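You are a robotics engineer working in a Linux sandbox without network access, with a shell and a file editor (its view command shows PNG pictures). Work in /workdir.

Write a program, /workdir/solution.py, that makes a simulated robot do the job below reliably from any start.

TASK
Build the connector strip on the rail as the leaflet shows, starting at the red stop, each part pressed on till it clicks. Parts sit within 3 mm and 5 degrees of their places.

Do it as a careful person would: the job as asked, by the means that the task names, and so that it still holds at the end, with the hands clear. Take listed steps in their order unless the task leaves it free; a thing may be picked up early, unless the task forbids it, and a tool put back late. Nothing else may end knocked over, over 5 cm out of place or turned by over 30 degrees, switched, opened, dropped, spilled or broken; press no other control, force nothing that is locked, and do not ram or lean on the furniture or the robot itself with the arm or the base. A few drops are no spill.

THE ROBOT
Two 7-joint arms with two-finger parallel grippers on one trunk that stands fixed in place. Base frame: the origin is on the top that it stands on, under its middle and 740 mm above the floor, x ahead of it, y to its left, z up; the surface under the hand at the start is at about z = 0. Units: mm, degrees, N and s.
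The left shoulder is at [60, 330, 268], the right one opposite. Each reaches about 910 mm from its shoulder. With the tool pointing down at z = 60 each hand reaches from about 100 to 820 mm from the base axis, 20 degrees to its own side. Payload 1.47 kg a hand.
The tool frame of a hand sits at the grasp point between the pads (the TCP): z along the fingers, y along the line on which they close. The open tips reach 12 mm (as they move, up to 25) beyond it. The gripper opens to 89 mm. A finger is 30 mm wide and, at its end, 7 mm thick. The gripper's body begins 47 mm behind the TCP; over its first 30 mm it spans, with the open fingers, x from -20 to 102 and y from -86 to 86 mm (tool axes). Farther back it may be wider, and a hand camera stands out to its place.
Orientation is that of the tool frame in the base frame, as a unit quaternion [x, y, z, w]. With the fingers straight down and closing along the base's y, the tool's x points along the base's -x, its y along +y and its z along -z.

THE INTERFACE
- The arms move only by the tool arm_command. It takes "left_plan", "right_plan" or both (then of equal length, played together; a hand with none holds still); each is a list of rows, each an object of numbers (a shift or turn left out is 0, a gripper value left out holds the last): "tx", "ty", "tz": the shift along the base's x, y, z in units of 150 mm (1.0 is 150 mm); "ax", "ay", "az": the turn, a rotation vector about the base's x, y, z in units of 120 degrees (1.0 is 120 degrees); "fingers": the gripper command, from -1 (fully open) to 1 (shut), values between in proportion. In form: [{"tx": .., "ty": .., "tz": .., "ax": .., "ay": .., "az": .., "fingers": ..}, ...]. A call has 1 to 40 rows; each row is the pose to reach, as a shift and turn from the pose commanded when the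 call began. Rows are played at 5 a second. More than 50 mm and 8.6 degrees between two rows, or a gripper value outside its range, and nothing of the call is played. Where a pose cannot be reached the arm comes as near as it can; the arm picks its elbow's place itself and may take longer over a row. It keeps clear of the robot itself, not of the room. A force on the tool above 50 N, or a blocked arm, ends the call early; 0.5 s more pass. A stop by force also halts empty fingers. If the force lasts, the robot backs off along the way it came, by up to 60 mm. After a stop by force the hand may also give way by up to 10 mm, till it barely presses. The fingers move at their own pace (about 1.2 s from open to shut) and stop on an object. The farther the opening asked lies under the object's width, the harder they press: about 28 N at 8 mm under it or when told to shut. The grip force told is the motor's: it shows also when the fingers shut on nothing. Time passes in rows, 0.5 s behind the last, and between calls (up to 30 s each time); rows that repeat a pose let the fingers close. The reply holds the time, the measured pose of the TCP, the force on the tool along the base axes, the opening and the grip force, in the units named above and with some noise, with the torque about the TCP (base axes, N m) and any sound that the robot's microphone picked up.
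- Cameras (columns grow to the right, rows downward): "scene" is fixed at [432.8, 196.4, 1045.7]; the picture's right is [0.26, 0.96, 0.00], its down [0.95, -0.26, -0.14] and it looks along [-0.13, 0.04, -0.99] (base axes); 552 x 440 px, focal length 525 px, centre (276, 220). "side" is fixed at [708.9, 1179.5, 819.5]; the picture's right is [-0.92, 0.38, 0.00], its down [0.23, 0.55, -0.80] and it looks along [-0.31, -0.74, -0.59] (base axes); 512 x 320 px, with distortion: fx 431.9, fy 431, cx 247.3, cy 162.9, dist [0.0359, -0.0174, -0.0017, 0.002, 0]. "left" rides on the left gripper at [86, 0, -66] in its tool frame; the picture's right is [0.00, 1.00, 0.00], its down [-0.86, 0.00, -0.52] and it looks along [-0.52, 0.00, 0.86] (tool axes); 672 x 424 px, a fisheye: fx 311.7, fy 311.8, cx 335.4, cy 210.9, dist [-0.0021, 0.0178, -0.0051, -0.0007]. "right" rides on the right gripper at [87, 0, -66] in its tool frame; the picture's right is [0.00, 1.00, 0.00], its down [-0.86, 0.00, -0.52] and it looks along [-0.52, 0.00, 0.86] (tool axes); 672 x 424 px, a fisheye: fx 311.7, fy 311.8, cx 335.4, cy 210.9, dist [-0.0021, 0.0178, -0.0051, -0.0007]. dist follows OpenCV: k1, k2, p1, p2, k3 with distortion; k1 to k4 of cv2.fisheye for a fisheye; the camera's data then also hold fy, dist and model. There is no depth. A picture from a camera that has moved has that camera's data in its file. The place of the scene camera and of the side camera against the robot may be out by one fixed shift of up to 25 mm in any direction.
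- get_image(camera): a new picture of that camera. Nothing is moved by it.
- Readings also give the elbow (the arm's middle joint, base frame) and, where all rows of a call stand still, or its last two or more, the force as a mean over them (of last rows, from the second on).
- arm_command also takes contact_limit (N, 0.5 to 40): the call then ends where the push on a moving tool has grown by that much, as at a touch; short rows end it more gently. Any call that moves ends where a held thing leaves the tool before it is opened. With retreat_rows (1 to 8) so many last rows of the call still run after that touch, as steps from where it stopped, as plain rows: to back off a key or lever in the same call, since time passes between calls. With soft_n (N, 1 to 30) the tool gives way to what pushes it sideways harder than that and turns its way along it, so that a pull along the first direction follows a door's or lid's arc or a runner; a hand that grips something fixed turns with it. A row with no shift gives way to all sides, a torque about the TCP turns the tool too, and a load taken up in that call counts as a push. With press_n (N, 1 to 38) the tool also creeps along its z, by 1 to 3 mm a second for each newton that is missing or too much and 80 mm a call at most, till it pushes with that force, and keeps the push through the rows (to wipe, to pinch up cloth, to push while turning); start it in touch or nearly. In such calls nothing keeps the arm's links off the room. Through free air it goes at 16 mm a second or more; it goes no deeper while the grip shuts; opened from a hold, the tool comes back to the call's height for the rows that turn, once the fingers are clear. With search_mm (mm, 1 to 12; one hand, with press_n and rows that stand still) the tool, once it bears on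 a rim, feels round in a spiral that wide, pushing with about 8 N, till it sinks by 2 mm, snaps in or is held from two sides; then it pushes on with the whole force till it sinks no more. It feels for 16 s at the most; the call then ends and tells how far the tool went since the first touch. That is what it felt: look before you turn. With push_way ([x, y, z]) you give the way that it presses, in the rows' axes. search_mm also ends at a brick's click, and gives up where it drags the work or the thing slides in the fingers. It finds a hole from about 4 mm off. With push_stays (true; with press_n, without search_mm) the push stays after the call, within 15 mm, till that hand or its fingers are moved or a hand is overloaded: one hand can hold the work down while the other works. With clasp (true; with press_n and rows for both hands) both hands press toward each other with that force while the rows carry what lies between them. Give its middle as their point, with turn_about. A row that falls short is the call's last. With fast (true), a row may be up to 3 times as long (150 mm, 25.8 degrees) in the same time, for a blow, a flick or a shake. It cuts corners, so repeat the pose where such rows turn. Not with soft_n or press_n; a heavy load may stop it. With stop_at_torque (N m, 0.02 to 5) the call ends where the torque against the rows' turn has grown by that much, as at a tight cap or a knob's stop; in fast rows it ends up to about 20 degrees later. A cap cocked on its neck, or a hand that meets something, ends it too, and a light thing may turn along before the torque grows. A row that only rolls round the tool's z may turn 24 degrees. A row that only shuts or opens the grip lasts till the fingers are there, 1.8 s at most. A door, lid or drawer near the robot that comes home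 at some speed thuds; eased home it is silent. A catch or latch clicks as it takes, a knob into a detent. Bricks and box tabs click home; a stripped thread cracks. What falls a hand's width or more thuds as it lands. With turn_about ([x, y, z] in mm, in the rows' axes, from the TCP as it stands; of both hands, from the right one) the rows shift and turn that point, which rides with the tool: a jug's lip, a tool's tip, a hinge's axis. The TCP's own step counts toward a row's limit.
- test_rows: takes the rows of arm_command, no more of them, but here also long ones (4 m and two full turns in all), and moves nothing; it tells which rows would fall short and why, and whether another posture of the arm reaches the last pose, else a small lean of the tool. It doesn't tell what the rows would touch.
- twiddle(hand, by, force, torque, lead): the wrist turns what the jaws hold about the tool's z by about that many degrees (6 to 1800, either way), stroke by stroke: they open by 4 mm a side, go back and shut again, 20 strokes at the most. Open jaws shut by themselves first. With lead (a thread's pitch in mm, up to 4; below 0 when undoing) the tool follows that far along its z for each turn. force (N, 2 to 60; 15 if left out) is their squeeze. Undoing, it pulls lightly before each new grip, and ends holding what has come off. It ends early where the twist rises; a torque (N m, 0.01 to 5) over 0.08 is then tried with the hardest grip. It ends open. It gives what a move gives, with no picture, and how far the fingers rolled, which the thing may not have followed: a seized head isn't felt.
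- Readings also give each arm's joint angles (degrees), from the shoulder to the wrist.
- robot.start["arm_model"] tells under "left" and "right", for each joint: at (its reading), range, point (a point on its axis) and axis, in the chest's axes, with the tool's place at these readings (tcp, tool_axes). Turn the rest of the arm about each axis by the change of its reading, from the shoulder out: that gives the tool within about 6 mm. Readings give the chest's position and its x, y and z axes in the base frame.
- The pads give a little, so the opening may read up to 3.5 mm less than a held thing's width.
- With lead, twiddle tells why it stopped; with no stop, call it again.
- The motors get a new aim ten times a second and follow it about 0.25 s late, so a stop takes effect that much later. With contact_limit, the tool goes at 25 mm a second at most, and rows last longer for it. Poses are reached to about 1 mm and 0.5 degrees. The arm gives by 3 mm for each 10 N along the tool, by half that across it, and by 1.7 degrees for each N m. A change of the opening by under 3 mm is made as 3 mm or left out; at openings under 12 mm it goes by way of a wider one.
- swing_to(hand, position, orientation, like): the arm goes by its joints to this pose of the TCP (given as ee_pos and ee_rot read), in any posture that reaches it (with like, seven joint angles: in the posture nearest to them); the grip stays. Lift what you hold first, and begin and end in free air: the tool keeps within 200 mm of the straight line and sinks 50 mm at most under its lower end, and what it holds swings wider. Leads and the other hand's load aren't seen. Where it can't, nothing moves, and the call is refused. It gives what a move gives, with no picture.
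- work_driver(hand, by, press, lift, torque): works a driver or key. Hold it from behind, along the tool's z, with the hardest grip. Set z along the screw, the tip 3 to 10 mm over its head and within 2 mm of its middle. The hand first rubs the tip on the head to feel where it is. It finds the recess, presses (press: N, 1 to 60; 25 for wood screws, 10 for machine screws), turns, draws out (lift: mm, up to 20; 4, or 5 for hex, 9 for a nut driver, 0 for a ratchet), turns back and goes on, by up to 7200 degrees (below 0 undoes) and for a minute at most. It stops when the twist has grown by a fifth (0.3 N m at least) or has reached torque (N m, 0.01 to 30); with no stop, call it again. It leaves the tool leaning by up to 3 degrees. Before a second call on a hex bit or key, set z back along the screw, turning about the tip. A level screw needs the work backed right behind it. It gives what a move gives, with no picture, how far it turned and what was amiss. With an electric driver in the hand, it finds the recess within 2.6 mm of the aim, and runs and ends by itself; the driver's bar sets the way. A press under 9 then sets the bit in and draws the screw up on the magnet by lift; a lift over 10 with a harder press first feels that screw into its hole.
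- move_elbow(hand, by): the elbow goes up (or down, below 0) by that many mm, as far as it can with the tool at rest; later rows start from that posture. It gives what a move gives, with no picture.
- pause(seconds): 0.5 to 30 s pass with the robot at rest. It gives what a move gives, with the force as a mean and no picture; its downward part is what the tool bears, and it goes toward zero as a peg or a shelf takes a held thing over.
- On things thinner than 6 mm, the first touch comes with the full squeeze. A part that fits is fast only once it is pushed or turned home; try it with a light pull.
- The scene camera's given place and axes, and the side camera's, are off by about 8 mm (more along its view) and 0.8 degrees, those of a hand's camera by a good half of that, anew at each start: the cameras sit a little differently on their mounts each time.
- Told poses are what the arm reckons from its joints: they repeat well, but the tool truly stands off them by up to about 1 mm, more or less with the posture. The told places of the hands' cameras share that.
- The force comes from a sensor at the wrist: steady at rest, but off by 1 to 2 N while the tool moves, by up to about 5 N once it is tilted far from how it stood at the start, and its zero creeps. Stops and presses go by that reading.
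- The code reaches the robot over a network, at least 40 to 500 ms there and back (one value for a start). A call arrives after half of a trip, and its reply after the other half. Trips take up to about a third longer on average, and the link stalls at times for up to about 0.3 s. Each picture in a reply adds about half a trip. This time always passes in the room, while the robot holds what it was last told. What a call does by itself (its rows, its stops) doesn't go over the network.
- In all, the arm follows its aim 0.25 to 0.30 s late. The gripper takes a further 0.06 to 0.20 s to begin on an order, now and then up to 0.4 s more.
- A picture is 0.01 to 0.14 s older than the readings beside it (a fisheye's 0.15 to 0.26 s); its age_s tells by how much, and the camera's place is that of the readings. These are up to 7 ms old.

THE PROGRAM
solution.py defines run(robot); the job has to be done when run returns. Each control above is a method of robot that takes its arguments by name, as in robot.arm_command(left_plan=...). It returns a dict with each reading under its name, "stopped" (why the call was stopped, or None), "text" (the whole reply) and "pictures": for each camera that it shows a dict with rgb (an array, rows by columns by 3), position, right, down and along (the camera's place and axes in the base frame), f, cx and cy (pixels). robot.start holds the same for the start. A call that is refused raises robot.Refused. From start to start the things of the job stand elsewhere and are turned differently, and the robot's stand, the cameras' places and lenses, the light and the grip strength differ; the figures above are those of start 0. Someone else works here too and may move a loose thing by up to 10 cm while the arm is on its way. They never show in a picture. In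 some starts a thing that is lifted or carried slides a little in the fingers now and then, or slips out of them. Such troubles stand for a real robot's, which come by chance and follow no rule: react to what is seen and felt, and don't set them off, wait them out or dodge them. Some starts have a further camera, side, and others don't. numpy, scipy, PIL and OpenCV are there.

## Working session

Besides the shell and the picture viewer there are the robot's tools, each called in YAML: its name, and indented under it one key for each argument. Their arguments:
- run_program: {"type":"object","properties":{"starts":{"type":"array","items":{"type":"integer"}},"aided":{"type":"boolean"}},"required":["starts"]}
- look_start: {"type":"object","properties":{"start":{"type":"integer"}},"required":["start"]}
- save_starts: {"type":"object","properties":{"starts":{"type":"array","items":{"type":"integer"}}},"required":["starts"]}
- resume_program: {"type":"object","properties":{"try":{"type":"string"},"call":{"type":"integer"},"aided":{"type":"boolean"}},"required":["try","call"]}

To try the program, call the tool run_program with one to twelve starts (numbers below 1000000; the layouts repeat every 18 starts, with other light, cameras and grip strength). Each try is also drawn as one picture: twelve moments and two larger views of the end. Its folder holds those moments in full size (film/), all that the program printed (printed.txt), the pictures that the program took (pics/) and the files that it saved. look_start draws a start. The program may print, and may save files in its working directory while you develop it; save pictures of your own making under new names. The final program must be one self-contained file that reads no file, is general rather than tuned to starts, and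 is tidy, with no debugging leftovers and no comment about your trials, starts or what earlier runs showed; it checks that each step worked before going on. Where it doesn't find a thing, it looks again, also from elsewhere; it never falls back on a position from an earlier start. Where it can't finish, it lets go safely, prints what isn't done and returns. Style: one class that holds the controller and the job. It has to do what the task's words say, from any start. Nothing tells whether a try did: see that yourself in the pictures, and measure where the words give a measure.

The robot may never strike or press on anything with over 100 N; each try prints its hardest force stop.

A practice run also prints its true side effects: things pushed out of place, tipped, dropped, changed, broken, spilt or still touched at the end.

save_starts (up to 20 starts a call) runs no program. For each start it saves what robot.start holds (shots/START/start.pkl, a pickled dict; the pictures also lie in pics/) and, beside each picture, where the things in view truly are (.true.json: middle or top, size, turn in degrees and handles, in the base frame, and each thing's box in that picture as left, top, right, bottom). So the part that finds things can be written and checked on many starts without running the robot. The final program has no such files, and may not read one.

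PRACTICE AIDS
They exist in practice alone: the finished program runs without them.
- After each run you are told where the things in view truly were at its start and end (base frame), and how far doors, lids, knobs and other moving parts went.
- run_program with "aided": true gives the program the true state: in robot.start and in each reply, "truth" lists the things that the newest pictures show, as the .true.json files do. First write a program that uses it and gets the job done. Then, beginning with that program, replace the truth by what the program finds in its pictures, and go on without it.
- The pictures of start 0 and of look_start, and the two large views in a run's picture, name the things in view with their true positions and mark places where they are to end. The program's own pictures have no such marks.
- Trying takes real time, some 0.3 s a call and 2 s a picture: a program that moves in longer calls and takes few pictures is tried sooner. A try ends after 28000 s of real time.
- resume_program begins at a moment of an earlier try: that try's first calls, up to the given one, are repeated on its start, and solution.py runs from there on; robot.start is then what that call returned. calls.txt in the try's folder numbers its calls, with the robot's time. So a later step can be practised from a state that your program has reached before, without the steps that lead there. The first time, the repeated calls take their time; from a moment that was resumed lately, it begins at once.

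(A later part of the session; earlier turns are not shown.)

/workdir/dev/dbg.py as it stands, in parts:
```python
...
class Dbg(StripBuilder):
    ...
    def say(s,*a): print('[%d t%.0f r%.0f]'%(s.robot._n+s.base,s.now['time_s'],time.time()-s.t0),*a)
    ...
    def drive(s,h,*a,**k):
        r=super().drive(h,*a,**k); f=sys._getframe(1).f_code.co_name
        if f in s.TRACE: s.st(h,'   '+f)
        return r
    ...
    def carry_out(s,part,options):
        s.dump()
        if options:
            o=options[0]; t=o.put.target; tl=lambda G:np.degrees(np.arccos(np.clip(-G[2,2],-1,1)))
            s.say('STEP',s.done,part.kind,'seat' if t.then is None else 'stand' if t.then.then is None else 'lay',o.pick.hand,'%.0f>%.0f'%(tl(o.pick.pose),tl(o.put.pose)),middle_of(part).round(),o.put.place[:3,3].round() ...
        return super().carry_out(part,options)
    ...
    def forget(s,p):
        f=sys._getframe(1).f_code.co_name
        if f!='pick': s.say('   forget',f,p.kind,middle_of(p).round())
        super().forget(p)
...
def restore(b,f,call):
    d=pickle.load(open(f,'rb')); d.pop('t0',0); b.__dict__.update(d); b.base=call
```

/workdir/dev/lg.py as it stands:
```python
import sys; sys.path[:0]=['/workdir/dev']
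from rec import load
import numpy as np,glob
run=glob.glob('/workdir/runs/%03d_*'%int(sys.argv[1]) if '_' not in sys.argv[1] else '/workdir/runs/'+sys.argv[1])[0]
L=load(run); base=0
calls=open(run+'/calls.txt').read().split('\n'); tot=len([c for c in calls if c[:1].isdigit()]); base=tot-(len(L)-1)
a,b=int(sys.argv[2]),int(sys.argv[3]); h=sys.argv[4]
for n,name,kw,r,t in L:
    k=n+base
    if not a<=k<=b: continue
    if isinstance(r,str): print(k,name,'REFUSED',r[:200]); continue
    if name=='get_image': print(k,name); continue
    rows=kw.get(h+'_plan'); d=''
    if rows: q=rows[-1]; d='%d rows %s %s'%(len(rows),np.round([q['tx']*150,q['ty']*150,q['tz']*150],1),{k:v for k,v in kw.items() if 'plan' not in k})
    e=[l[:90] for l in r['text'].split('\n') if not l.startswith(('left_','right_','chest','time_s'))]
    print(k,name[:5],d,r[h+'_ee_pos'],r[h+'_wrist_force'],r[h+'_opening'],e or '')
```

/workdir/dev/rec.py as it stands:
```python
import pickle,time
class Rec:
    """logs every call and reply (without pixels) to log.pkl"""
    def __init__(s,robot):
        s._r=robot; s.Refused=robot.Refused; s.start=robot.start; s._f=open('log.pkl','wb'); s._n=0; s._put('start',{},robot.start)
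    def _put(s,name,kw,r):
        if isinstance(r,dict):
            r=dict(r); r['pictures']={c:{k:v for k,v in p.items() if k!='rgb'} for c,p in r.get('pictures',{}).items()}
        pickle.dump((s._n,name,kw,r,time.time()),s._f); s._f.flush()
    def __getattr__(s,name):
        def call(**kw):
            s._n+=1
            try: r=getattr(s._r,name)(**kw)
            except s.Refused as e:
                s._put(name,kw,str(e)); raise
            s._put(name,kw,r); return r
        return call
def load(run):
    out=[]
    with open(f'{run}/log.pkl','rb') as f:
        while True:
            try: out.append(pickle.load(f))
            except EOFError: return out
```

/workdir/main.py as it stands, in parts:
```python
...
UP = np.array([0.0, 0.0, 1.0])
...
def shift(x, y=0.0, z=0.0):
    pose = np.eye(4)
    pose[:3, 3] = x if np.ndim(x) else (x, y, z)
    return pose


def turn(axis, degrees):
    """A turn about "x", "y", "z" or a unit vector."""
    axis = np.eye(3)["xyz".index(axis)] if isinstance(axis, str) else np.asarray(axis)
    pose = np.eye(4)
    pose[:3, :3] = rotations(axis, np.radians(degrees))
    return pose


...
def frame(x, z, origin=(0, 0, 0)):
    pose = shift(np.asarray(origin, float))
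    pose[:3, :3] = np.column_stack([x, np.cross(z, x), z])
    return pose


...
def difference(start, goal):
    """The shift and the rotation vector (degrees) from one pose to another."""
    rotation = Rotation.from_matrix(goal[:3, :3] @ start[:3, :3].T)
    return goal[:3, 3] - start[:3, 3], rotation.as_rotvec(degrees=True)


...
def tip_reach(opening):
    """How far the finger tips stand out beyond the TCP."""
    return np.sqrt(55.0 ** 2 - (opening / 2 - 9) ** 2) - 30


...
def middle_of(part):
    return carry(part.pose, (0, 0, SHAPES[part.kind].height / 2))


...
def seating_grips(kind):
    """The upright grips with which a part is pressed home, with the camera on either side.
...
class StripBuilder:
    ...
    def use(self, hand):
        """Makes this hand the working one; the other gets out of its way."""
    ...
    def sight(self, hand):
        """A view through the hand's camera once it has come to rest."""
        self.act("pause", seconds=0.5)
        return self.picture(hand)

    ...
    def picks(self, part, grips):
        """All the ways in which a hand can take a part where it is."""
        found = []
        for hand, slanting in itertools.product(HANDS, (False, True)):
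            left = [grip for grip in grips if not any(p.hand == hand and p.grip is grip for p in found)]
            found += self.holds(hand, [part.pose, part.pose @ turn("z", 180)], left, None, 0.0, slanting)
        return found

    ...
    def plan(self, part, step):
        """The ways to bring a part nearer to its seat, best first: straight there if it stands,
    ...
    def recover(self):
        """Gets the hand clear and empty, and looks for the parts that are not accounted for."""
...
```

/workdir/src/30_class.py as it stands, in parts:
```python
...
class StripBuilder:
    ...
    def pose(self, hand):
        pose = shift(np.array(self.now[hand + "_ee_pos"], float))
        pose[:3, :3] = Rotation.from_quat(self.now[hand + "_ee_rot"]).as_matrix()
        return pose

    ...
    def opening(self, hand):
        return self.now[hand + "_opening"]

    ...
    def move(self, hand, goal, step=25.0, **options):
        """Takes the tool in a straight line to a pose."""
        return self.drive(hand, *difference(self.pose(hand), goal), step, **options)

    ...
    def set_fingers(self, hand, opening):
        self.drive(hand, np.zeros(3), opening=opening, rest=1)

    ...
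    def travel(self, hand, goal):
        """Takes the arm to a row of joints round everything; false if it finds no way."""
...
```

resume_program:
  try: "018_start0"
  call: 386
  aided: true

```text
start 0: the program ran to its end; ended at 1378 s after 409 calls; force stops 0; side effects: none; picture: runs/019_start0/film.png
truly, at the start (base frame, mm): end clamp middle [547.0, 443.0, 6.0], turned -18.0 degrees; phase terminal middle [315.0, 421.0, 8.0], turned -83.0 degrees; phase terminal middle [124.0, 246.0, 8.0], turned 131.0 degrees; phase terminal middle [417.0, 328.0, 8.0], turned -120.0 degrees; partition plate middle [267.0, 65.0, 34.0], turned -135.0 degrees; neutral terminal middle [248.0, 342.0, 8.0], turned -89.0 degrees; neutral terminal middle [481.0, 515.0, 8.0], turned -56.0 degrees; earth terminal middle [444.0, 235.0, 8.0], turned -60.0 degrees; earth terminal middle [69.0, 109.0, 8.0], turned 131.0 degrees; end clamp middle [386.0, 136.0, 6.0], turned 95.0 degrees; plug-in bridge middle [334.0, 183.0, 4.0], turned 126.0 degrees; plug-in bridge middle [310.0, -3.0, 4.0], turned 170.0 degrees; marker tag middle [82.0, -161.0, 6.0], turned 165.0 degrees; leaflet middle [578.0, 59.0, 133.0], turned -134.0 degrees
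truly, at the end (base frame, mm): end clamp middle [547.0, 443.0, 6.0], turned -18.0 degrees; phase terminal middle [686.0, 310.0, 27.0], turned -106.0 degrees; phase terminal middle [284.0, 217.0, 35.0], turned 143.0 degrees; phase terminal middle [314.0, 251.0, 46.0], turned 45.0 degrees; partition plate middle [267.0, 65.0, 34.0], turned -135.0 degrees; neutral terminal middle [248.0, 342.0, 8.0], turned -89.0 degrees; neutral terminal middle [481.0, 515.0, 8.0], turned -56.0 degrees; earth terminal middle [444.0, 235.0, 8.0], turned -60.0 degrees; earth terminal middle [69.0, 109.0, 8.0], turned 131.0 degrees; end clamp middle [324.0, 261.0, 41.0], turned -135.0 degrees; plug-in bridge middle [334.0, 183.0, 4.0], turned 126.0 degrees; plug-in bridge middle [310.0, -3.0, 4.0], turned 170.0 degrees; marker tag middle [82.0, -161.0, 6.0], turned 165.0 degrees; leaflet middle [578.0, 59.0, 133.0], turned -134.0 degrees
] grip 27.7
[411 t677 r52] B LOST 0.0 [0.0]
[425 t702 r82] C held 53.6 [53.6, 53.6, 53.6, 53.6] slide [ 0.2  0.1 -0.2] grip 27.0
[440 t728 r119] A held 34.0 [34.0, 34.0, 34.0, 34.0] slide [ 0.  -0.5 -0.5] grip 27.2
[451 t750 r142] B LOST 0.0 [0.0]
[465 t775 r170] C held 53.6 [53.6, 53.6, 53.6, 53.6] slide [ 1.  -0.7 -0.3] grip 26.5
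[480 t801 r206] A held 34.0 [34.0, 34.0, 34.0, 34.0] slide [-0.3 -0.1 -0.7] grip 27.3
[487 t818 r221] arm_command ['heard: snap']
[488 t820 r223] arm_command ['stopped in row 2 (left hand): the held thing left the tool; the commanded pose is now the measured one']
[491 t824 r228] B LOST 0.0 [0.0]
[501 t844 r246] arm_command ['heard: pop']
[505 t848 r253] C held 53.6 [53.6, 53.6, 53.6, 53.6] slide [ 0.5 -0.6 -0.2] grip 27.1
[506 t853 r258] arm_command ['heard: snap']
[516 t870 r277] arm_command ['heard: pop']
[520 t875 r286] A held 34.0 [34.0, 34.0, 34.0, 34.0] slide [-0.3 -0.9 -0.7] grip 28.1
[531 t897 r306] B LOST 0.0 [0.0]
[545 t921 r331] C held 53.6 [53.6, 53.6, 53.6, 53.6] slide [ 0.   0.  -0.4] grip 27.6
[560 t947 r368] A held 34.0 [34.0, 34.0, 34.0, 34.0] slide [-0.2 -0.4 -0.7] grip 28.0
[571 t969 r394] B LOST 0.0 [0.0]
[585 t994 r421] C held 53.6 [53.6, 53.6, 53.6, 53.6] slide [-0.4 -0.2 -0.1] grip 26.5
[600 t1020 r463] A held 34.0 [34.0, 34.0, 34.0, 34.0] slide [ 0.3 -0.2 -0.7] grip 27.3
[611 t1042 r490] B LOST 0.0 [0.0]
[625 t1067 r518] C held 53.6 [53.6, 53.6, 53.6, 53.6] slide [-0.2 -0.8  0.1] grip 27.2
[640 t1093 r554] A held 34.0 [34.0, 34.0, 34.0, 34.0] slide [-0.8 -0.6 -0.7] grip 27.1
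[651 t1115 r578] B LOST 0.0 [0.0]
[665 t1140 r605] C held 53.6 [53.6, 53.6, 53.6, 53.6] slide [ 0.7 -0.2 -0.5] grip 26.8
[680 t1166 r645] A held 34.0 [34.0, 34.0, 34.0, 34.0] slide [ 0.  -0.4 -0.9] grip 27.2
[691 t1188 r669] B LOST 0.0 [0.0]
[702 t1209 r688] arm_command ['stopped in row 1 (left hand): the held thing left the tool; the commanded pose is now the measured one']
[703 t1210 r689] C LOST 53.6 [48.8, 16.1, 0.0]
[717 t1232 r716] A held 34.0 [34.0, 34.0, 34.0, 34.0] slide [ 0.2 -0.7  0.3] grip 28.1
[732 t1259 r747] B held 15.2 [14.7, 14.7, 14.7, 14.7] slide [-0.3 -0.6 -0.2] grip 27.5
[747 t1288 r778] C held 53.6 [53.6, 53.6, 53.6, 53.6] slide [ 0.6  0.8 -0.3] grip 27.6
[762 t1315 r813] A held 34.0 [34.0, 34.0, 34.0, 34.0] slide [-0.6 -0.1 -0.1] grip 27.0
[777 t1341 r846] B held 15.2 [15.2, 15.2, 15.2, 14.7] slide [ 0.1 -0.4 -0.2] grip 27.5
[792 t1370 r877] C held 53.6 [53.6, 53.6, 53.6, 53.6] slide [ 0.4  0.1 -0.4] grip 26.6
```

```bash
cd /workdir && head -8 runs/019*/printed.txt | cut -c1-200; python dev/lg.py 19 401 412 left | cut -c1-170; echo ...; python dev/lg.py 19 481 506 left | cut -c1-170; echo ...; python dev/lg.py 19 694 704 left | cut -c1-170
```

```text
[396 t651 r23] arm_command ['heard: pop, pop']
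[400 t656 r32] A held 34.0 [34.0, 34.0, 34.0, 34.0] slide [ 0.3 -0.3 -0.7] grip 27.7
[411 t677 r52] B LOST 0.0 [0.0]
[425 t702 r82] C held 53.6 [53.6, 53.6, 53.6, 53.6] slide [ 0.2  0.1 -0.2] grip 27.0
[440 t728 r119] A held 34.0 [34.0, 34.0, 34.0, 34.0] slide [ 0.  -0.5 -0.5] grip 27.2
[451 t750 r142] B LOST 0.0 [0.0]
[465 t775 r170] C held 53.6 [53.6, 53.6, 53.6, 53.6] slide [ 1.  -0.7 -0.3] grip 26.5
[480 t801 r206] A held 34.0 [34.0, 34.0, 34.0, 34.0] slide [-0.3 -0.1 -0.7] grip 27.3
401 arm_c 12 rows [ -0.   -0.  -90.5] {'contact_limit': 5} [307.7, 244.3, 79.9] [0.7, 0.2, 0.0] 34.0 ["left joints allow a turn about the tool's z of: [100.0, -330.0]", '
402 arm_c 2 rows [0. 0. 0.] {} [307.7, 244.3, 79.9] [0.8, 0.1, -0.1] 49.7 ["left joints allow a turn about the tool's z of: [100.0, -330.0]"]
403 arm_c 3 rows [-0.1  0.3 70.1] {} [306.6, 244.8, 150.1] [0.8, 0.1, -0.6] 49.7 ["left joints allow a turn about the tool's z of: [120.0, -340.0]"]
404 pause  [306.8, 244.7, 149.8] [0.7, 0.1, -0.3] 49.7 
405 get_image
406 arm_c 18 rows [  8.2   6.3 -43.8] {} [315.7, 251.5, 105.9] [0.6, 0.1, -0.1] 30.4 ["left joints allow a turn about the tool's z of: [10.0, -360.0]"]
407 arm_c 9 rows [ -0.7  -0.5 -74.9] {'contact_limit': 8} [315.8, 250.6, 96.8] [1.2, -0.1, 0.9] 30.4 ["left joints allow a turn about the tool's z of: [10.0, -360.0]", 's
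408 arm_c 2 rows [0. 0. 0.] {} [315.7, 250.6, 96.8] [0.8, 0.2, -0.3] 0.0 ["left joints allow a turn about the tool's z of: [10.0, -360.0]"]
409 pause  [315.8, 250.6, 96.8] [0.9, 0.2, -0.3] 0.0 
410 get_image
411 arm_c 7 rows [ 0.  0. 75.] {} [315.0, 250.9, 171.4] [0.3, 0.3, -0.3] 0.0 ["left joints allow a turn about the tool's z of: [30.0, -360.0]"]
412 arm_c 2 rows [0. 0. 0.] {} [315.0, 250.8, 171.2] [0.4, 0.3, -0.3] 30.8 ["left joints allow a turn about the tool's z of: [30.0, -360.0]"]
...
481 arm_c 12 rows [ -0.   -0.  -91.5] {'contact_limit': 5} [307.8, 244.4, 79.9] [0.3, -0.4, 0.7] 34.0 ["left joints allow a turn about the tool's z of: [100.0, -330.0]", 
482 arm_c 2 rows [0. 0. 0.] {} [307.8, 244.5, 79.8] [0.1, -0.3, 0.2] 49.7 ["left joints allow a turn about the tool's z of: [100.0, -330.0]"]
483 arm_c 3 rows [-0.2  0.1 70.2] {} [306.7, 244.9, 150.2] [0.5, 0.2, -0.1] 49.7 ["left joints allow a turn about the tool's z of: [120.0, -340.0]"]
484 pause  [306.8, 244.9, 150.2] [0.4, -0.1, -0.4] 49.7 
485 get_image
486 arm_c 19 rows [  7.2   6.1 -44.2] {} [314.8, 250.7, 106.0] [0.2, 0.1, 0.3] 30.4 ["left joints allow a turn about the tool's z of: [10.0, -360.0]"]
487 arm_c 9 rows [ -0.8   0.3 -75. ] {'contact_limit': 8} [314.9, 250.5, 96.0] [0.5, 0.4, -0.1] 30.4 ["left joints allow a turn about the tool's z of: [10.0, -360.0]", 'h
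488 arm_c 2 rows [0. 0. 0.] {} [314.9, 250.4, 96.2] [0.5, 0.1, 0.5] 0.0 ["left joints allow a turn about the tool's z of: [10.0, -360.0]", 'stopped in row 2 (left hand): 
489 pause  [314.9, 250.4, 96.2] [0.3, 0.2, 0.2] 0.0 
490 get_image
491 arm_c 7 rows [ 0.  0. 75.] {} [314.2, 250.6, 171.7] [0.7, 0.2, 0.1] 0.0 ["left joints allow a turn about the tool's z of: [30.0, -360.0]"]
492 arm_c 2 rows [0. 0. 0.] {} [314.3, 250.6, 171.5] [0.5, 0.1, 0.1] 30.8 ["left joints allow a turn about the tool's z of: [30.0, -360.0]"]
493 arm_c 3 rows [ -0.3   0.4 -50.5] {} [314.2, 250.9, 120.8] [0.5, 0.3, 0.2] 30.8 ["left joints allow a turn about the tool's z of: [20.0, -360.0]"]
494 pause  [314.2, 250.9, 121.1] [0.6, 0.3, 0.1] 30.8 
495 get_image
496 arm_c 19 rows [ -0.2   0.1 -18.1] {} [314.6, 250.7, 102.8] [0.3, 0.4, -0.3] 69.9 ["left joints allow a turn about the tool's z of: [100.0, -340.0]"]
497 arm_c 9 rows [ -0.6   0.3 -74.8] {'contact_limit': 8} [313.9, 251.1, 28.4] [0.7, 0.4, 0.5] 69.9 ["left joints allow a turn about the tool's z of: [100.0, -290.0]"]
498 arm_c 2 rows [0. 0. 0.] {} [314.7, 250.8, 30.7] [0.2, 0.5, 5.4] 53.6 ["left joints allow a turn about the tool's z of: [100.0, -290.0]"]
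499 pause  [314.7, 250.8, 30.7] [0.4, 0.5, 5.6] 53.6 
500 get_image
501 arm_c 7 rows [ 0.  0. 75.] {} [313.0, 251.5, 103.3] [0.1, 0.5, -0.8] 53.6 ["left joints allow a turn about the tool's z of: [100.0, -340.0]", 'heard: pop']
502 arm_c 4 rows [ 0. 40.  0.] {} [313.7, 291.6, 102.6] [0.8, 0.1, -0.8] 53.6 ["left joints allow a turn about the tool's z of: [100.0, -340.0]"]
503 arm_c 4 rows [  0. -40.   0.] {} [313.4, 251.1, 103.1] [0.5, 0.1, -1.2] 53.6 ["left joints allow a turn about the tool's z of: [100.0, -340.0]"]
504 pause  [313.2, 251.4, 102.9] [0.4, 0.3, -1.0] 53.6 
505 get_image
506 arm_c 12 rows [ -0.   -0.  -91.5] {'contact_limit': 5} [314.6, 250.8, 30.3] [3.5, -1.5, -4.2] 53.6 ["left joints allow a turn about the tool's z of: [100.0, -290.0]",
...
694 pause  [315.7, 250.8, 121.1] [0.7, 0.4, -0.4] 30.8 
695 get_image
696 arm_c 19 rows [ -1.7   0.2 -18.1] {} [313.8, 250.9, 103.1] [0.7, 0.4, -0.6] 69.9 ["left joints allow a turn about the tool's z of: [100.0, -340.0]"]
697 arm_c 9 rows [  0.2   0.1 -75.1] {'contact_limit': 8} [314.0, 251.1, 27.8] [0.5, 0.3, 0.0] 69.9 ["left joints allow a turn about the tool's z of: [100.0, -290.0]"]
698 arm_c 2 rows [0. 0. 0.] {} [314.9, 250.6, 30.3] [-1.6, 1.9, 10.0] 53.6 ["left joints allow a turn about the tool's z of: [100.0, -290.0]"]
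699 pause  [314.9, 250.6, 30.3] [-1.7, 1.9, 10.2] 53.6 
700 get_image
701 arm_c 7 rows [ 0.  0. 75.] {} [313.6, 251.4, 103.1] [0.5, 0.6, -0.3] 48.8 ["left joints allow a turn about the tool's z of: [100.0, -340.0]"]
702 arm_c 4 rows [ 0. 40.  0.] {} [313.8, 251.4, 103.2] [0.7, 0.5, -0.3] 16.1 ["left joints allow a turn about the tool's z of: [100.0, -340.0]", 'stopped in row 1 (left 
703 arm_c 4 rows [  0. -40.   0.] {} [314.5, 211.5, 103.3] [1.0, 0.5, -0.3] 0.0 ["left joints allow a turn about the tool's z of: [110.0, -330.0]"]
704 arm_c 2 rows [0. 0. 0.] {} [314.0, 210.9, 102.9] [0.7, 0.6, -0.3] 69.7 ["left joints allow a turn about the tool's z of: [110.0, -330.0]"]
```

View /workdir/runs/019_start0/film.png

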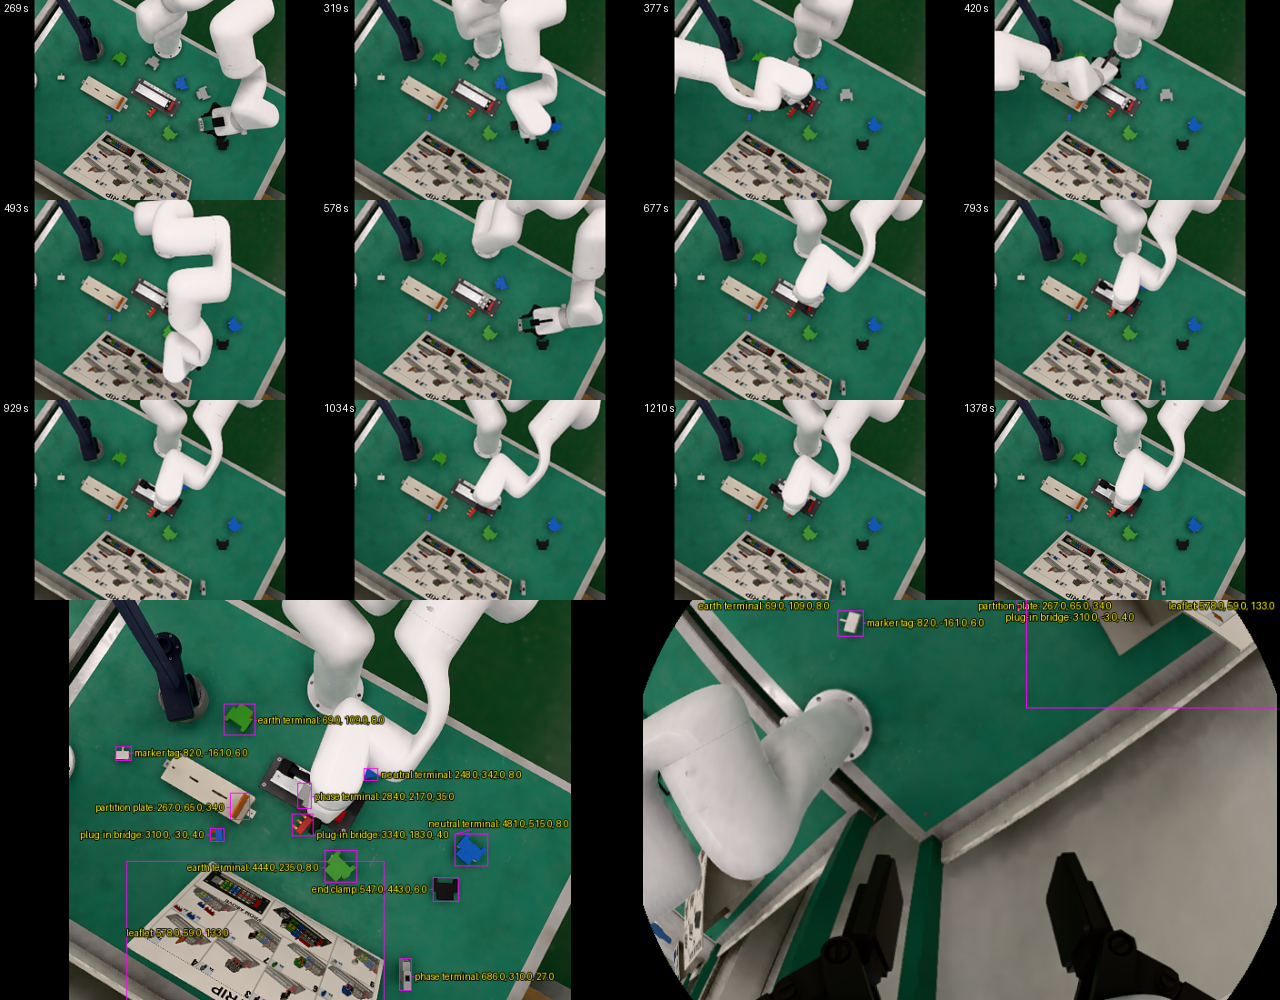

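```bash
cd /workdir && python dev/lg.py 19 386 397 left | cut -c1-140; python - <<'E'
import sys; sys.path[:0]=['dev']
from rec import load
for run,base in (('runs/019_start0',386),):
    L=load(run)
    print({k:v for k,v in L[0][3].items() if k in('time_s','left_ee_pos','left_opening','stopped')})
    for n,name,kw,r,t in L[:12]:
        if not isinstance(r,str) and r.get('truth'): print(n+base,name,[(t['centre'],t['yaw']) for t in r['truth'] if t['name']=='phase terminal'])
E
echo; python dev/lg.py 18 182 184 left | cut -c1-120;  python dev/lg.py 18 364 369 left | cut -c1-120; python dev/lg.py 18 381 386 left | cut -c1-120; sed -n '340,350p;365,372p;383,392p' runs/019*/calls.txt | tr '\n' ';'; echo;  sed -n '340,350p;365,372p;383,392p' runs/018*/calls.txt | tr '\n' ';'
```

```text
386 start  [427.3, 364.4, 135.0] [0.9, 0.2, -0.2] 0.0 ["left joints allow a turn about the tool's z of: [70.0, -290.0]"]
387 arm_c 2 rows [0. 0. 0.] {} [427.4, 364.4, 134.6] [0.7, 0.1, -0.2] 70.4 ["left joints allow a turn about the tool's z of: [70.0, -290.0]"
388 arm_c 2 rows [ 0.  0. 40.] {} [427.1, 364.8, 175.0] [0.4, 0.2, 0.2] 70.4 ["left joints allow a turn about the tool's z of: [70.0, -330.0
389 pause  [427.1, 364.9, 174.7] [0.6, 0.2, -0.3] 70.4 
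390 get_image
391 arm_c 10 rows [-119.5 -120.3  -39.7] {} [308.5, 244.3, 134.8] [1.2, -0.1, -0.2] 50.4 ["left joints allow a turn about the tool's z of: [
392 arm_c 9 rows [ -0.9   0.3 -74.8] {'contact_limit': 8} [308.4, 244.1, 77.8] [-0.1, 0.0, 5.1] 40.7 ["left joints allow a turn about the to
393 arm_c 2 rows [0. 0. 0.] {} [307.8, 244.1, 78.5] [-1.1, 0.6, 6.4] 34.0 ["left joints allow a turn about the tool's z of: [100.0, -330.0]"
394 pause  [307.8, 244.1, 78.5] [-1.0, 0.7, 6.5] 34.0 
395 get_image
396 arm_c 7 rows [ 0.  0. 75.] {} [307.3, 244.5, 150.9] [0.7, 0.8, -0.9] 34.0 ["left joints allow a turn about the tool's z of: [120.0, -340
397 arm_c 4 rows [ 0. 40.  0.] {} [306.9, 284.5, 151.4] [0.9, -0.1, -0.9] 34.0 ["left joints allow a turn about the tool's z of: [110.0, -31
{'stopped': None, 'time_s': 633.0, 'left_ee_pos': [427.3, 364.4, 135.0], 'left_opening': 0.0}
386 start [([686.0, 310.0, 27.0], -106.0), ([304.0, 240.0, 45.0], -135.0), ([314.0, 251.0, 45.0], 45.0)]
387 arm_command [([686.0, 310.0, 27.0], -106.0), ([304.0, 240.0, 45.0], -135.0), ([314.0, 251.0, 45.0], 45.0)]
388 arm_command [([686.0, 310.0, 27.0], -106.0), ([304.0, 240.0, 45.0], -135.0), ([314.0, 251.0, 45.0], 45.0)]
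389 pause [([686.0, 310.0, 27.0], -106.0), ([304.0, 240.0, 45.0], -135.0), ([314.0, 251.0, 45.0], 45.0)]
390 get_image [([686.0, 310.0, 27.0], -106.0), ([304.0, 240.0, 45.0], -135.0), ([314.0, 251.0, 45.0], 45.0)]
391 arm_command [([686.0, 310.0, 27.0], -106.0), ([304.0, 240.0, 45.0], -135.0), ([314.0, 251.0, 45.0], 45.0)]
392 arm_command [([686.0, 310.0, 27.0], -106.0), ([304.0, 240.0, 45.0], -135.0), ([314.0, 251.0, 45.0], 45.0)]
393 arm_command [([686.0, 310.0, 27.0], -106.0), ([304.0, 240.0, 45.0], -135.0), ([314.0, 251.0, 45.0], 45.0)]
394 pause [([686.0, 310.0, 27.0], -106.0), ([304.0, 240.0, 45.0], -135.0), ([314.0, 251.0, 45.0], 45.0)]
395 get_image [([686.0, 310.0, 27.0], -106.0), ([304.0, 240.0, 45.0], -135.0), ([314.0, 251.0, 45.0], 45.0)]
396 arm_command [([686.0, 310.0, 27.0], -106.0), ([303.0, 240.0, 117.0], -135.0), ([314.0, 251.0, 117.0], 45.0)]
397 arm_command [([686.0, 310.0, 27.0], -106.0), ([303.0, 280.0, 117.0], -135.0), ([314.0, 291.0, 117.0], 45.0)]

182 pause  [313.7, 429.2, 28.5] [0.0, 0.0, 0.5] 54.1 
183 get_image
184 arm_c 7 rows [ 0.  0. 75.] {} [313.6, 429.4, 96.1] [0.4, 0.2, 0.0] 15.2 ["left joints allow a turn about the tool's 
364 get_image
365 arm_c 9 rows [  0.5  -0.1 -37.9] {'contact_limit': 6} [439.6, 370.2, 59.2] [0.9, 0.1, 0.5] 46.0 ["left joints allow 
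366 arm_c 2 rows [0. 0. 0.] {} [439.8, 370.2, 59.7] [1.1, 0.1, 1.5] 34.0 ["left joints allow a turn about the tool's z o
367 pause  [439.8, 370.2, 59.7] [1.2, 0.2, 1.3] 34.0 
368 get_image
369 arm_c 7 rows [ 0.  0. 75.] {} [439.7, 369.7, 113.4] [0.2, 0.2, 0.0] 0.0 ["left joints allow a turn about the tool's 
381 get_image
382 arm_c 9 rows [  0.3  -0.6 -37.6] {'contact_limit': 6} [427.5, 364.5, 59.8] [1.1, -0.1, 0.0] 45.5 ["left joints allow
383 arm_c 2 rows [0. 0. 0.] {} [427.5, 364.5, 59.9] [0.9, 0.0, 0.1] 34.0 ["left joints allow a turn about the tool's z o
384 pause  [427.5, 364.5, 59.9] [1.2, -0.1, 0.2] 34.0 
385 get_image
386 arm_c 7 rows [ 0.  0. 75.] {} [427.2, 364.2, 105.5] [0.8, 0.6, 0.0] 0.0 ["left joints allow a turn about the tool's 
340 560.8 s arm_command;341 563.1 s arm_command;342 564.4 s pause;343 564.7 s get_image;344 567.3 s arm_command;345 569.3 s swing_to;346 571.3 s swing_to;347 572.6 s pause;348 572.9 s get_image;349 574.6 s swing_to;350 575.9 s pause;365 598.6 s arm_command;366 600.5 s arm_command;367 601.9 s pause;368 602.1 s get_image;369 604.8 s arm_command;370 608.6 s arm_command;371 611.0 s arm_command;372 612.3 s swing_to;383 628.8 s arm_command;384 630.0 s pause;385 630.3 s get_image;386 633.0 s arm_command;387 635.2 s arm_command;388 636.4 s arm_command;389 637.7 s pause;390 638.0 s get_image;391 641.2 s arm_command;392 644.7 s arm_command;
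340 562.3 s arm_command;341 564.1 s arm_command;342 565.5 s pause;343 565.8 s get_image;344 568.4 s arm_command;345 570.4 s swing_to;346 572.4 s swing_to;347 573.6 s pause;348 573.9 s get_image;349 575.7 s swing_to;350 577.0 s pause;365 599.8 s arm_command;366 601.6 s arm_command;367 603.0 s pause;368 603.3 s get_image;369 605.4 s arm_command;370 609.3 s arm_command;371 611.8 s arm_command;372 613.2 s swing_to;383 629.4 s arm_command;384 630.7 s pause;385 631.0 s get_image;386 633.0 s arm_command;
```

```bash
cd /workdir && cat > solution.py <<'E'
import sys; sys.path.insert(0,'/workdir/dev')
from dbg import *
import dbg
def run(robot):
    b=Dbg(robot); restore(b,'/workdir/runs/017_start0/state_094.pkl',95); h='left'; name='end clamp'
    def truth(near):
        b.sight(h); t=min((t for t in dbg.TRUTH if t['name']==name),key=lambda t:np.linalg.norm(np.array(t['centre'])-near))
        assert np.linalg.norm((np.array(t['centre'])-near)[:2])<70,t
        return t
    b.set_fingers(h,70); b.drive(h,UP*40)
    part=min((p for p in b.loose if p.kind==name),key=lambda p:p.reach); at=middle_of(part)
    first=b.plan(part,0)[0].pick; b.travel(h,first.joints); first=first.pose
    for trial in range(30):
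        t=truth(at); at=np.array(t['centre'])
        if abs(at[2]-22)>1.5: b.say('toppled',t['centre']); break
        P=shift(at[0],at[1],0)@turn('z',t['yaw']+90)
        kind='ABC'[trial%3]
        if kind=='A': G,w=seating_grips(name)[0].tool,34
        if kind=='B': G,w=frame((1,0,0),-UP,(0,0,4))@shift(0,0,-tip_reach(12)),12
        if kind=='C': G,w=frame((0,1,0),-UP,(0,0,4))@shift(0,0,-tip_reach(50)),50
        goal=min((P@G,P@turn('z',180)@G),key=lambda g:np.linalg.norm(difference(first@turn('z',30),g)[1]))
        b.move(h,shift(UP*75)@goal,opening=w+16,rest=3)
        if not b.move(h,goal,10,rest=1,contact_limit=8): b.say(kind,'blocked'); b.drive(h,UP*60); continue
        b.set_fingers(h,0); o=b.opening(h); r0=at-b.pose(h)[:3,3]; log=[]
        for by in (UP*75,np.array([0,40,0.]),np.array([0,-40,0.])):
            b.drive(h,by,step=12); log.append(b.opening(h))
            if b.opening(h)<5: break
        if b.opening(h)>5:
            t1=truth(at+UP*75); r1=np.array(t1['centre'])-b.pose(h)[:3,3]
            b.say(kind,'held',o,log,'slide',(r1-r0).round(1))
            if b.opening(h)>5: b.drive(h,-UP*(t1['centre'][2]-22.5),step=8,contact_limit=5)
        else: b.say(kind,'LOST',o,log)
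        b.set_fingers(h,w+16); b.move(h,shift(UP*110)@goal)
E
```

```text
(no output)
```

resume_program:
  try: "017_start0"
  call: 95
  aided: true

```text
start 0: the program ran to its end; ended at 956 s after 394 calls; force stops 0; side effects: none; picture: runs/020_start0/film.png
truly, at the start (base frame, mm): end clamp middle [547.0, 443.0, 6.0], turned -18.0 degrees; phase terminal middle [315.0, 421.0, 8.0], turned -83.0 degrees; phase terminal middle [124.0, 246.0, 8.0], turned 131.0 degrees; phase terminal middle [417.0, 328.0, 8.0], turned -120.0 degrees; partition plate middle [267.0, 65.0, 34.0], turned -135.0 degrees; neutral terminal middle [248.0, 342.0, 8.0], turned -89.0 degrees; neutral terminal middle [481.0, 515.0, 8.0], turned -56.0 degrees; earth terminal middle [444.0, 235.0, 8.0], turned -60.0 degrees; earth terminal middle [69.0, 109.0, 8.0], turned 131.0 degrees; end clamp middle [386.0, 136.0, 6.0], turned 95.0 degrees; plug-in bridge middle [334.0, 183.0, 4.0], turned 126.0 degrees; plug-in bridge middle [310.0, -3.0, 4.0], turned 170.0 degrees; marker tag middle [82.0, -161.0, 6.0], turned 165.0 degrees; leaflet middle [578.0, 59.0, 133.0], turned -134.0 degrees
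truly, at the end (base frame, mm): end clamp middle [547.0, 443.0, 6.0], turned -18.0 degrees; phase terminal middle [315.0, 421.0, 8.0], turned -83.0 degrees; phase terminal middle [124.0, 246.0, 8.0], turned 131.0 degrees; phase terminal middle [417.0, 328.0, 8.0], turned -120.0 degrees; partition plate middle [267.0, 65.0, 34.0], turned -135.0 degrees; neutral terminal middle [248.0, 342.0, 8.0], turned -89.0 degrees; neutral terminal middle [481.0, 515.0, 8.0], turned -56.0 degrees; earth terminal middle [444.0, 235.0, 8.0], turned -60.0 degrees; earth terminal middle [69.0, 109.0, 8.0], turned 131.0 degrees; end clamp middle [393.0, 439.0, 23.0], turned -53.0 degrees; plug-in bridge middle [334.0, 183.0, 4.0], turned 126.0 degrees; plug-in bridge middle [310.0, -3.0, 4.0], turned 170.0 degrees; marker tag middle [82.0, -161.0, 6.0], turned 165.0 degrees; leaflet middle [578.0, 59.0, 133.0], turned -134.0 degrees
[109 t178 r26] A held 34.0 [34.0, 34.0, 34.0] slide [ 0.4 -0.4 -0.5]
[122 t205 r55] B held 12.0 [12.0, 12.0, 12.0] slide [-0.6  0.4 -0.1]
[135 t233 r84] C held 49.9 [49.9, 49.9, 49.9] slide [ 0.7 -0.2  0. ]
[148 t257 r112] A held 34.0 [34.0, 34.0, 34.0] slide [ 0.   0.4 -0.9]
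[161 t285 r141] B held 12.0 [12.0, 12.0, 12.0] slide [-0.4  0.7 -0.9]
[174 t312 r164] C held 49.9 [49.9, 49.9, 49.9] slide [ 0.6 -0.3 -3. ]
[187 t336 r193] A held 34.0 [34.0, 34.0, 34.0] slide [-0.2 -0.1 -0.6]
[200 t363 r223] B held 12.0 [12.0, 12.0, 12.0] slide [-0.1  1.  -0.2]
[213 t391 r250] C held 49.9 [49.9, 49.9, 49.9] slide [-0.5 -0.1 -0.7]
[226 t415 r279] A held 34.0 [34.0, 34.0, 34.0] slide [-0.6  0.   0. ]
[239 t443 r309] B held 12.0 [12.0, 12.0, 12.0] slide [-1.1  1.3 -0. ]
[252 t470 r337] C held 49.9 [49.9, 49.9, 49.9] slide [ 0.3 -0.1 -0.1]
[265 t495 r366] A held 34.0 [34.0, 34.0, 34.0] slide [-0.3 -0.6 -0.4]
[278 t522 r394] B held 12.0 [12.0, 12.0, 12.0] slide [-0.4  1.  -2.9]
[291 t549 r421] C held 49.9 [49.9, 49.9, 49.9] slide [-0.1 -0.9 -0.9]
[304 t574 r450] A held 34.0 [34.0, 34.0, 34.0] slide [ 0.9 -0.7 -0.6]
[317 t600 r477] B held 12.0 [12.0, 12.0, 12.0] slide [ 0.1 -0.4 -0.2]
[330 t628 r501] C held 49.9 [49.9, 49.9, 49.9] slide [ 0.   0.7 -0.7]
[343 t653 r525] A held 34.0 [34.0, 34.0, 34.0] slide [ 0.4 -0.1 -0.6]
[356 t680 r555] B held 12.0 [12.0, 12.0, 12.0] slide [ 0.2  0.3 -0.5]
[369 t708 r585] C held 49.9 [49.9, 49.9, 49.9] slide [-0.3  0.  -0.9]
[382 t732 r614] A held 34.0 [34.0, 34.0, 34.0] slide [ 0.   0.4 -0.4]
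[395 t759 r644] B held 12.0 [12.0, 12.0, 12.0] slide [-0.3 -1.  -0.2]
[408 t788 r674] C held 49.9 [49.9, 49.9, 49.9] slide [ 0.   0.6 -1.2]
[421 t812 r705] A held 34.0 [34.0, 34.0, 34.0] slide [ 0.2  0.3 -0.6]
[434 t840 r736] B held 12.0 [12.0, 12.0, 12.0] slide [-0.5 -0.4 -1.2]
[447 t868 r767] C held 49.9 [49.9, 49.9, 49.9] slide [ 0.4 -0.1 -0.4]
[460 t892 r795] A held 34.0 [34.0, 34.0, 34.0] slide [-0.6 -1.  -6.7]
[473 t920 r826] B held 12.0 [12.0, 12.0, 12.0] slide [-0.3  0.2 -0.7]
[486 t948 r856] C held 49.9 [49.9, 49.9, 49.9] slide [ 0.6 -0.6  0.1]
```

```bash
cd /workdir && cat > solution.py <<'E'
import sys; sys.path.insert(0,'/workdir/dev')
from dbg import *
import dbg
def run(robot):
    b=Dbg(robot); restore(b,'/workdir/runs/017_start0/state_046.pkl',47); h='left'; name='phase terminal'
    def truth(near):
        b.sight(h); t=min((t for t in dbg.TRUTH if t['name']==name),key=lambda t:np.linalg.norm(np.array(t['centre'])-near))
        assert np.linalg.norm((np.array(t['centre'])-near)[:2])<90,t
        return t
    at=np.array([315,421,8.])
    def mine(): return min((p for p in b.loose if p.kind==name),key=lambda p:np.linalg.norm(middle_of(p)-at))
    def stand():
        nonlocal at
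        while mine().pose[2,2]<0.9:
            try:
                o=b.plan(mine(),1); b.carry_out(mine(),o); at=middle_of(b.loose[-1])
            except Setback as e: b.say('SETBACK',e); at=b.pose(h)[:3,3]; b.recover()
        b.use(h); at=middle_of(mine()); f=min((p for p in b.picks(mine(),seating_grips(name)) if p.hand==h),key=lambda p:p.cost); b.travel(h,f.joints); return f.pose
    first=stand()
    for trial in range(24):
        t=truth(at); at=np.array(t['centre'])
        if abs(at[2]-26)>0.9:
            b.say('toppled',t['centre']); b.forget(mine()); b.recover(); first=stand(); continue
        P=shift(at[0],at[1],0)@turn('z',t['yaw']+90)
        kind='ADC'[trial%3]
        if kind=='A': G,w=seating_grips(name)[0].tool,34
        if kind=='D': G,w=seating_grips(name)[1].tool,34
        if kind=='C': G,w=frame((0,1,0),-UP,(0,0,4))@shift(0,0,-tip_reach(54)),54
        goal=min((P@G,P@turn('z',180)@G),key=lambda g:np.linalg.norm(difference(first,g)[1]))
        b.move(h,shift(UP*75)@goal,opening=w+16,rest=3)
        if not b.move(h,goal,10,rest=1,contact_limit=8): b.say(kind,'blocked'); b.drive(h,UP*60); continue
        b.set_fingers(h,0); o=b.opening(h); r0=at-b.pose(h)[:3,3]; log=[]
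        for by in (UP*75,np.array([0,40,0.]),np.array([0,-40,0.])):
            b.drive(h,by,step=12); log.append(b.opening(h))
            if b.opening(h)<5: break
        if b.opening(h)>5:
            t1=truth(at+UP*75); r1=np.array(t1['centre'])-b.pose(h)[:3,3]
            b.say(kind,'held',o,log,'slide',(r1-r0).round(1))
            if b.opening(h)>5: b.drive(h,-UP*(t1['centre'][2]-26.5),step=8,contact_limit=5)
        else: b.say(kind,'LOST',o,log)
        b.set_fingers(h,w+16); b.move(h,shift(UP*110)@goal)
E
```

```text
(no output)
```

resume_program:
  try: "017_start0"
  call: 47
  aided: true

```text
start 0: the program ran to its end; ended at 776 s after 378 calls; force stops 0; side effects: none; picture: runs/021_start0/film.png
truly, at the start (base frame, mm): end clamp middle [547.0, 443.0, 6.0], turned -18.0 degrees; phase terminal middle [315.0, 421.0, 8.0], turned -83.0 degrees; phase terminal middle [124.0, 246.0, 8.0], turned 131.0 degrees; phase terminal middle [417.0, 328.0, 8.0], turned -120.0 degrees; partition plate middle [267.0, 65.0, 34.0], turned -135.0 degrees; neutral terminal middle [248.0, 342.0, 8.0], turned -89.0 degrees; neutral terminal middle [481.0, 515.0, 8.0], turned -56.0 degrees; earth terminal middle [444.0, 235.0, 8.0], turned -60.0 degrees; earth terminal middle [69.0, 109.0, 8.0], turned 131.0 degrees; end clamp middle [386.0, 136.0, 6.0], turned 95.0 degrees; plug-in bridge middle [334.0, 183.0, 4.0], turned 126.0 degrees; plug-in bridge middle [310.0, -3.0, 4.0], turned 170.0 degrees; marker tag middle [82.0, -161.0, 6.0], turned 165.0 degrees; leaflet middle [578.0, 59.0, 133.0], turned -134.0 degrees
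truly, at the end (base frame, mm): end clamp middle [547.0, 443.0, 6.0], turned -18.0 degrees; phase terminal middle [533.0, 331.0, 26.0], turned 44.0 degrees; phase terminal middle [124.0, 246.0, 8.0], turned 131.0 degrees; phase terminal middle [417.0, 328.0, 8.0], turned -120.0 degrees; partition plate middle [267.0, 65.0, 34.0], turned -135.0 degrees; neutral terminal middle [248.0, 342.0, 8.0], turned -89.0 degrees; neutral terminal middle [481.0, 515.0, 8.0], turned -56.0 degrees; earth terminal middle [444.0, 235.0, 8.0], turned -60.0 degrees; earth terminal middle [69.0, 109.0, 8.0], turned 131.0 degrees; end clamp middle [386.0, 136.0, 6.0], turned 95.0 degrees; plug-in bridge middle [334.0, 183.0, 4.0], turned 126.0 degrees; plug-in bridge middle [310.0, -3.0, 4.0], turned 170.0 degrees; marker tag middle [82.0, -161.0, 6.0], turned 165.0 degrees; leaflet middle [578.0, 59.0, 133.0], turned -134.0 degrees
slide [0.3 0.1 0.2]
[179 t318 r234] C held 54.1 [54.1, 54.1, 54.1] slide [-0.2  0.2  0.2]
[188 t337 r252] arm_command ['stopped in row 5 (left hand): the held thing left the tool; the commanded pose is now the measured one']
[188 t337 r252] A LOST 34.0 [0.0]
[192 t342 r256] toppled [572.0, 338.0, 8.0]
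[192 t342 r256]    forget run phase terminal [535. 325.  26.]
[196 t348 r262]    record phase terminal [572. 337.   8.] mark 0.90 reach 334
[196 t348 r262] STEP 0 phase terminal stand left 30>60 [572. 337.   8.] [535. 325.   0.]
   fit005 err [ 0.2 -0.5  0.1] was [-0.2 -0.5 -0.5] measure_loose phase terminal d [0.4 0.  0.7] rv [-0.   0.3  0. ] sup 0.92
[200 t354 r267]    forget notice end clamp [386. 135.   6.]
   fit006 err [ 0.1 -0.5 -0.2] was [ 0.2 -0.5  0.1] measure_loose phase terminal d [-0.   0.  -0.4] rv [-0.   0.1  0. ] sup 0.92
   fit007 err [-0.   0.   1.4] was [-0.2 -0.5 -0.2] pick phase terminal d [0.2 0.5 1.6] rv [-0.7  0.2  0.1] sup 0.82
   fit008 err [ 0.4 -0.5 -0.2] was [ 0.6 -0.5  1.7] measure_held phase terminal d [-0.2 -0.  -1.9] rv [-0.2 -0.1 -0.1] sup 0.48
   fit009 err [ 0.  -0.2  1.1] was [ 0.6 -0.6  1.7] measure_held phase terminal d [-0.6  0.4 -0.7] rv [-0.7 -0.2 -0.1] sup 0.59
[214 t378 r294]    record end clamp [387. 137.   6.] mark 0.75 reach 342
[232 t409 r324] C held 54.1 [54.1, 54.1, 54.1] slide [-1.   0.8 -1.3]
[245 t433 r349] A held 34.0 [34.0, 34.0, 34.0] slide [ 0.1  0.9 -0.2]
[254 t453 r366] arm_command ['stopped in row 5 (left hand): the held thing left the tool; the commanded pose is now the measured one']
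[254 t453 r366] D LOST 34.0 [0.0]
[266 t473 r383] C held 54.1 [54.1, 54.1, 54.1] slide [-0.1 -0.1  0. ]
[279 t497 r407] A held 34.0 [34.0, 34.0, 34.0] slide [0.1 0.1 0.6]
[292 t522 r436] D held 34.0 [34.0, 34.0, 34.0] slide [0.1 0.9 0.3]
[305 t547 r462] C held 54.1 [54.1, 54.1, 54.1] slide [-0.3  0.1 -0.4]
[318 t571 r488] A held 34.0 [34.0, 34.0, 34.0] slide [0.4 0.8 0.1]
[331 t596 r516] D held 34.0 [34.0, 34.0, 34.0] slide [-0.5  0.   0.7]
[344 t620 r543] C held 54.1 [54.1, 54.1, 54.1] slide [-0.1 -0.2 -0.9]
[357 t644 r570] A held 34.0 [34.0, 34.0, 34.0] slide [ 0.1  0.2 -0.4]
[370 t669 r599] D held 34.0 [34.0, 34.0, 34.0] slide [-0.2 -0.1 -0.5]
[383 t694 r624] C held 54.1 [54.1, 54.1, 54.1] slide [ 0.3  0.  -0.3]
[396 t718 r652] A held 34.0 [34.0, 34.0, 34.0] slide [-0.2 -0.5  0.2]
[409 t743 r679] D held 34.0 [34.0, 34.0, 34.0] slide [-1.3  0.6  0.7]
[422 t768 r702] C held 54.1 [54.1, 54.1, 54.1] slide [0.1 0.3 0.5]
```

```bash
cd /workdir && grep -E "held [0-9]|LOST|SLID|SETBACK|STEP|forget|record" runs/021*/printed.txt | cut -c1-150 | head -30; ls src; wc -l main.py
```

```text
[47 t76 r1] STEP 0 phase terminal stand right 60>30 [315. 423.   7.] [535. 325.   0.]
[114 t195 r112] A held 34.0 [34.0, 34.0, 34.0] slide [-0.2  0.5 -0.8]
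[127 t220 r137] D held 34.0 [34.0, 34.0, 34.0] slide [0.3 0.4 0.5]
[140 t244 r159] C held 54.1 [54.1, 54.1, 54.1] slide [-0.2 -0.2  0.4]
[153 t269 r184] A held 34.0 [34.0, 34.0, 34.0] slide [0.5 0.8 0.1]
[166 t293 r209] D held 34.0 [34.0, 34.0, 34.0] slide [0.3 0.1 0.2]
[179 t318 r234] C held 54.1 [54.1, 54.1, 54.1] slide [-0.2  0.2  0.2]
[188 t337 r252] A LOST 34.0 [0.0]
[192 t342 r256]    forget run phase terminal [535. 325.  26.]
[196 t348 r262]    record phase terminal [572. 337.   8.] mark 0.90 reach 334
[196 t348 r262] STEP 0 phase terminal stand left 30>60 [572. 337.   8.] [535. 325.   0.]
[200 t354 r267]    forget notice end clamp [386. 135.   6.]
[214 t378 r294]    record end clamp [387. 137.   6.] mark 0.75 reach 342
[232 t409 r324] C held 54.1 [54.1, 54.1, 54.1] slide [-1.   0.8 -1.3]
[245 t433 r349] A held 34.0 [34.0, 34.0, 34.0] slide [ 0.1  0.9 -0.2]
[254 t453 r366] D LOST 34.0 [0.0]
[266 t473 r383] C held 54.1 [54.1, 54.1, 54.1] slide [-0.1 -0.1  0. ]
[279 t497 r407] A held 34.0 [34.0, 34.0, 34.0] slide [0.1 0.1 0.6]
[292 t522 r436] D held 34.0 [34.0, 34.0, 34.0] slide [0.1 0.9 0.3]
[305 t547 r462] C held 54.1 [54.1, 54.1, 54.1] slide [-0.3  0.1 -0.4]
[318 t571 r488] A held 34.0 [34.0, 34.0, 34.0] slide [0.4 0.8 0.1]
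[331 t596 r516] D held 34.0 [34.0, 34.0, 34.0] slide [-0.5  0.   0.7]
[344 t620 r543] C held 54.1 [54.1, 54.1, 54.1] slide [-0.1 -0.2 -0.9]
[357 t644 r570] A held 34.0 [34.0, 34.0, 34.0] slide [ 0.1  0.2 -0.4]
[370 t669 r599] D held 34.0 [34.0, 34.0, 34.0] slide [-0.2 -0.1 -0.5]
[383 t694 r624] C held 54.1 [54.1, 54.1, 54.1] slide [ 0.3  0.  -0.3]
[396 t718 r652] A held 34.0 [34.0, 34.0, 34.0] slide [-0.2 -0.5  0.2]
[409 t743 r679] D held 34.0 [34.0, 34.0, 34.0] slide [-1.3  0.6  0.7]
[422 t768 r702] C held 54.1 [54.1, 54.1, 54.1] slide [0.1 0.3 0.5]
10_head.py
20_vision.py
25_grips.py
30_class.py
35_look.py
40_grasp.py
50_handle.py
1731 main.py
```

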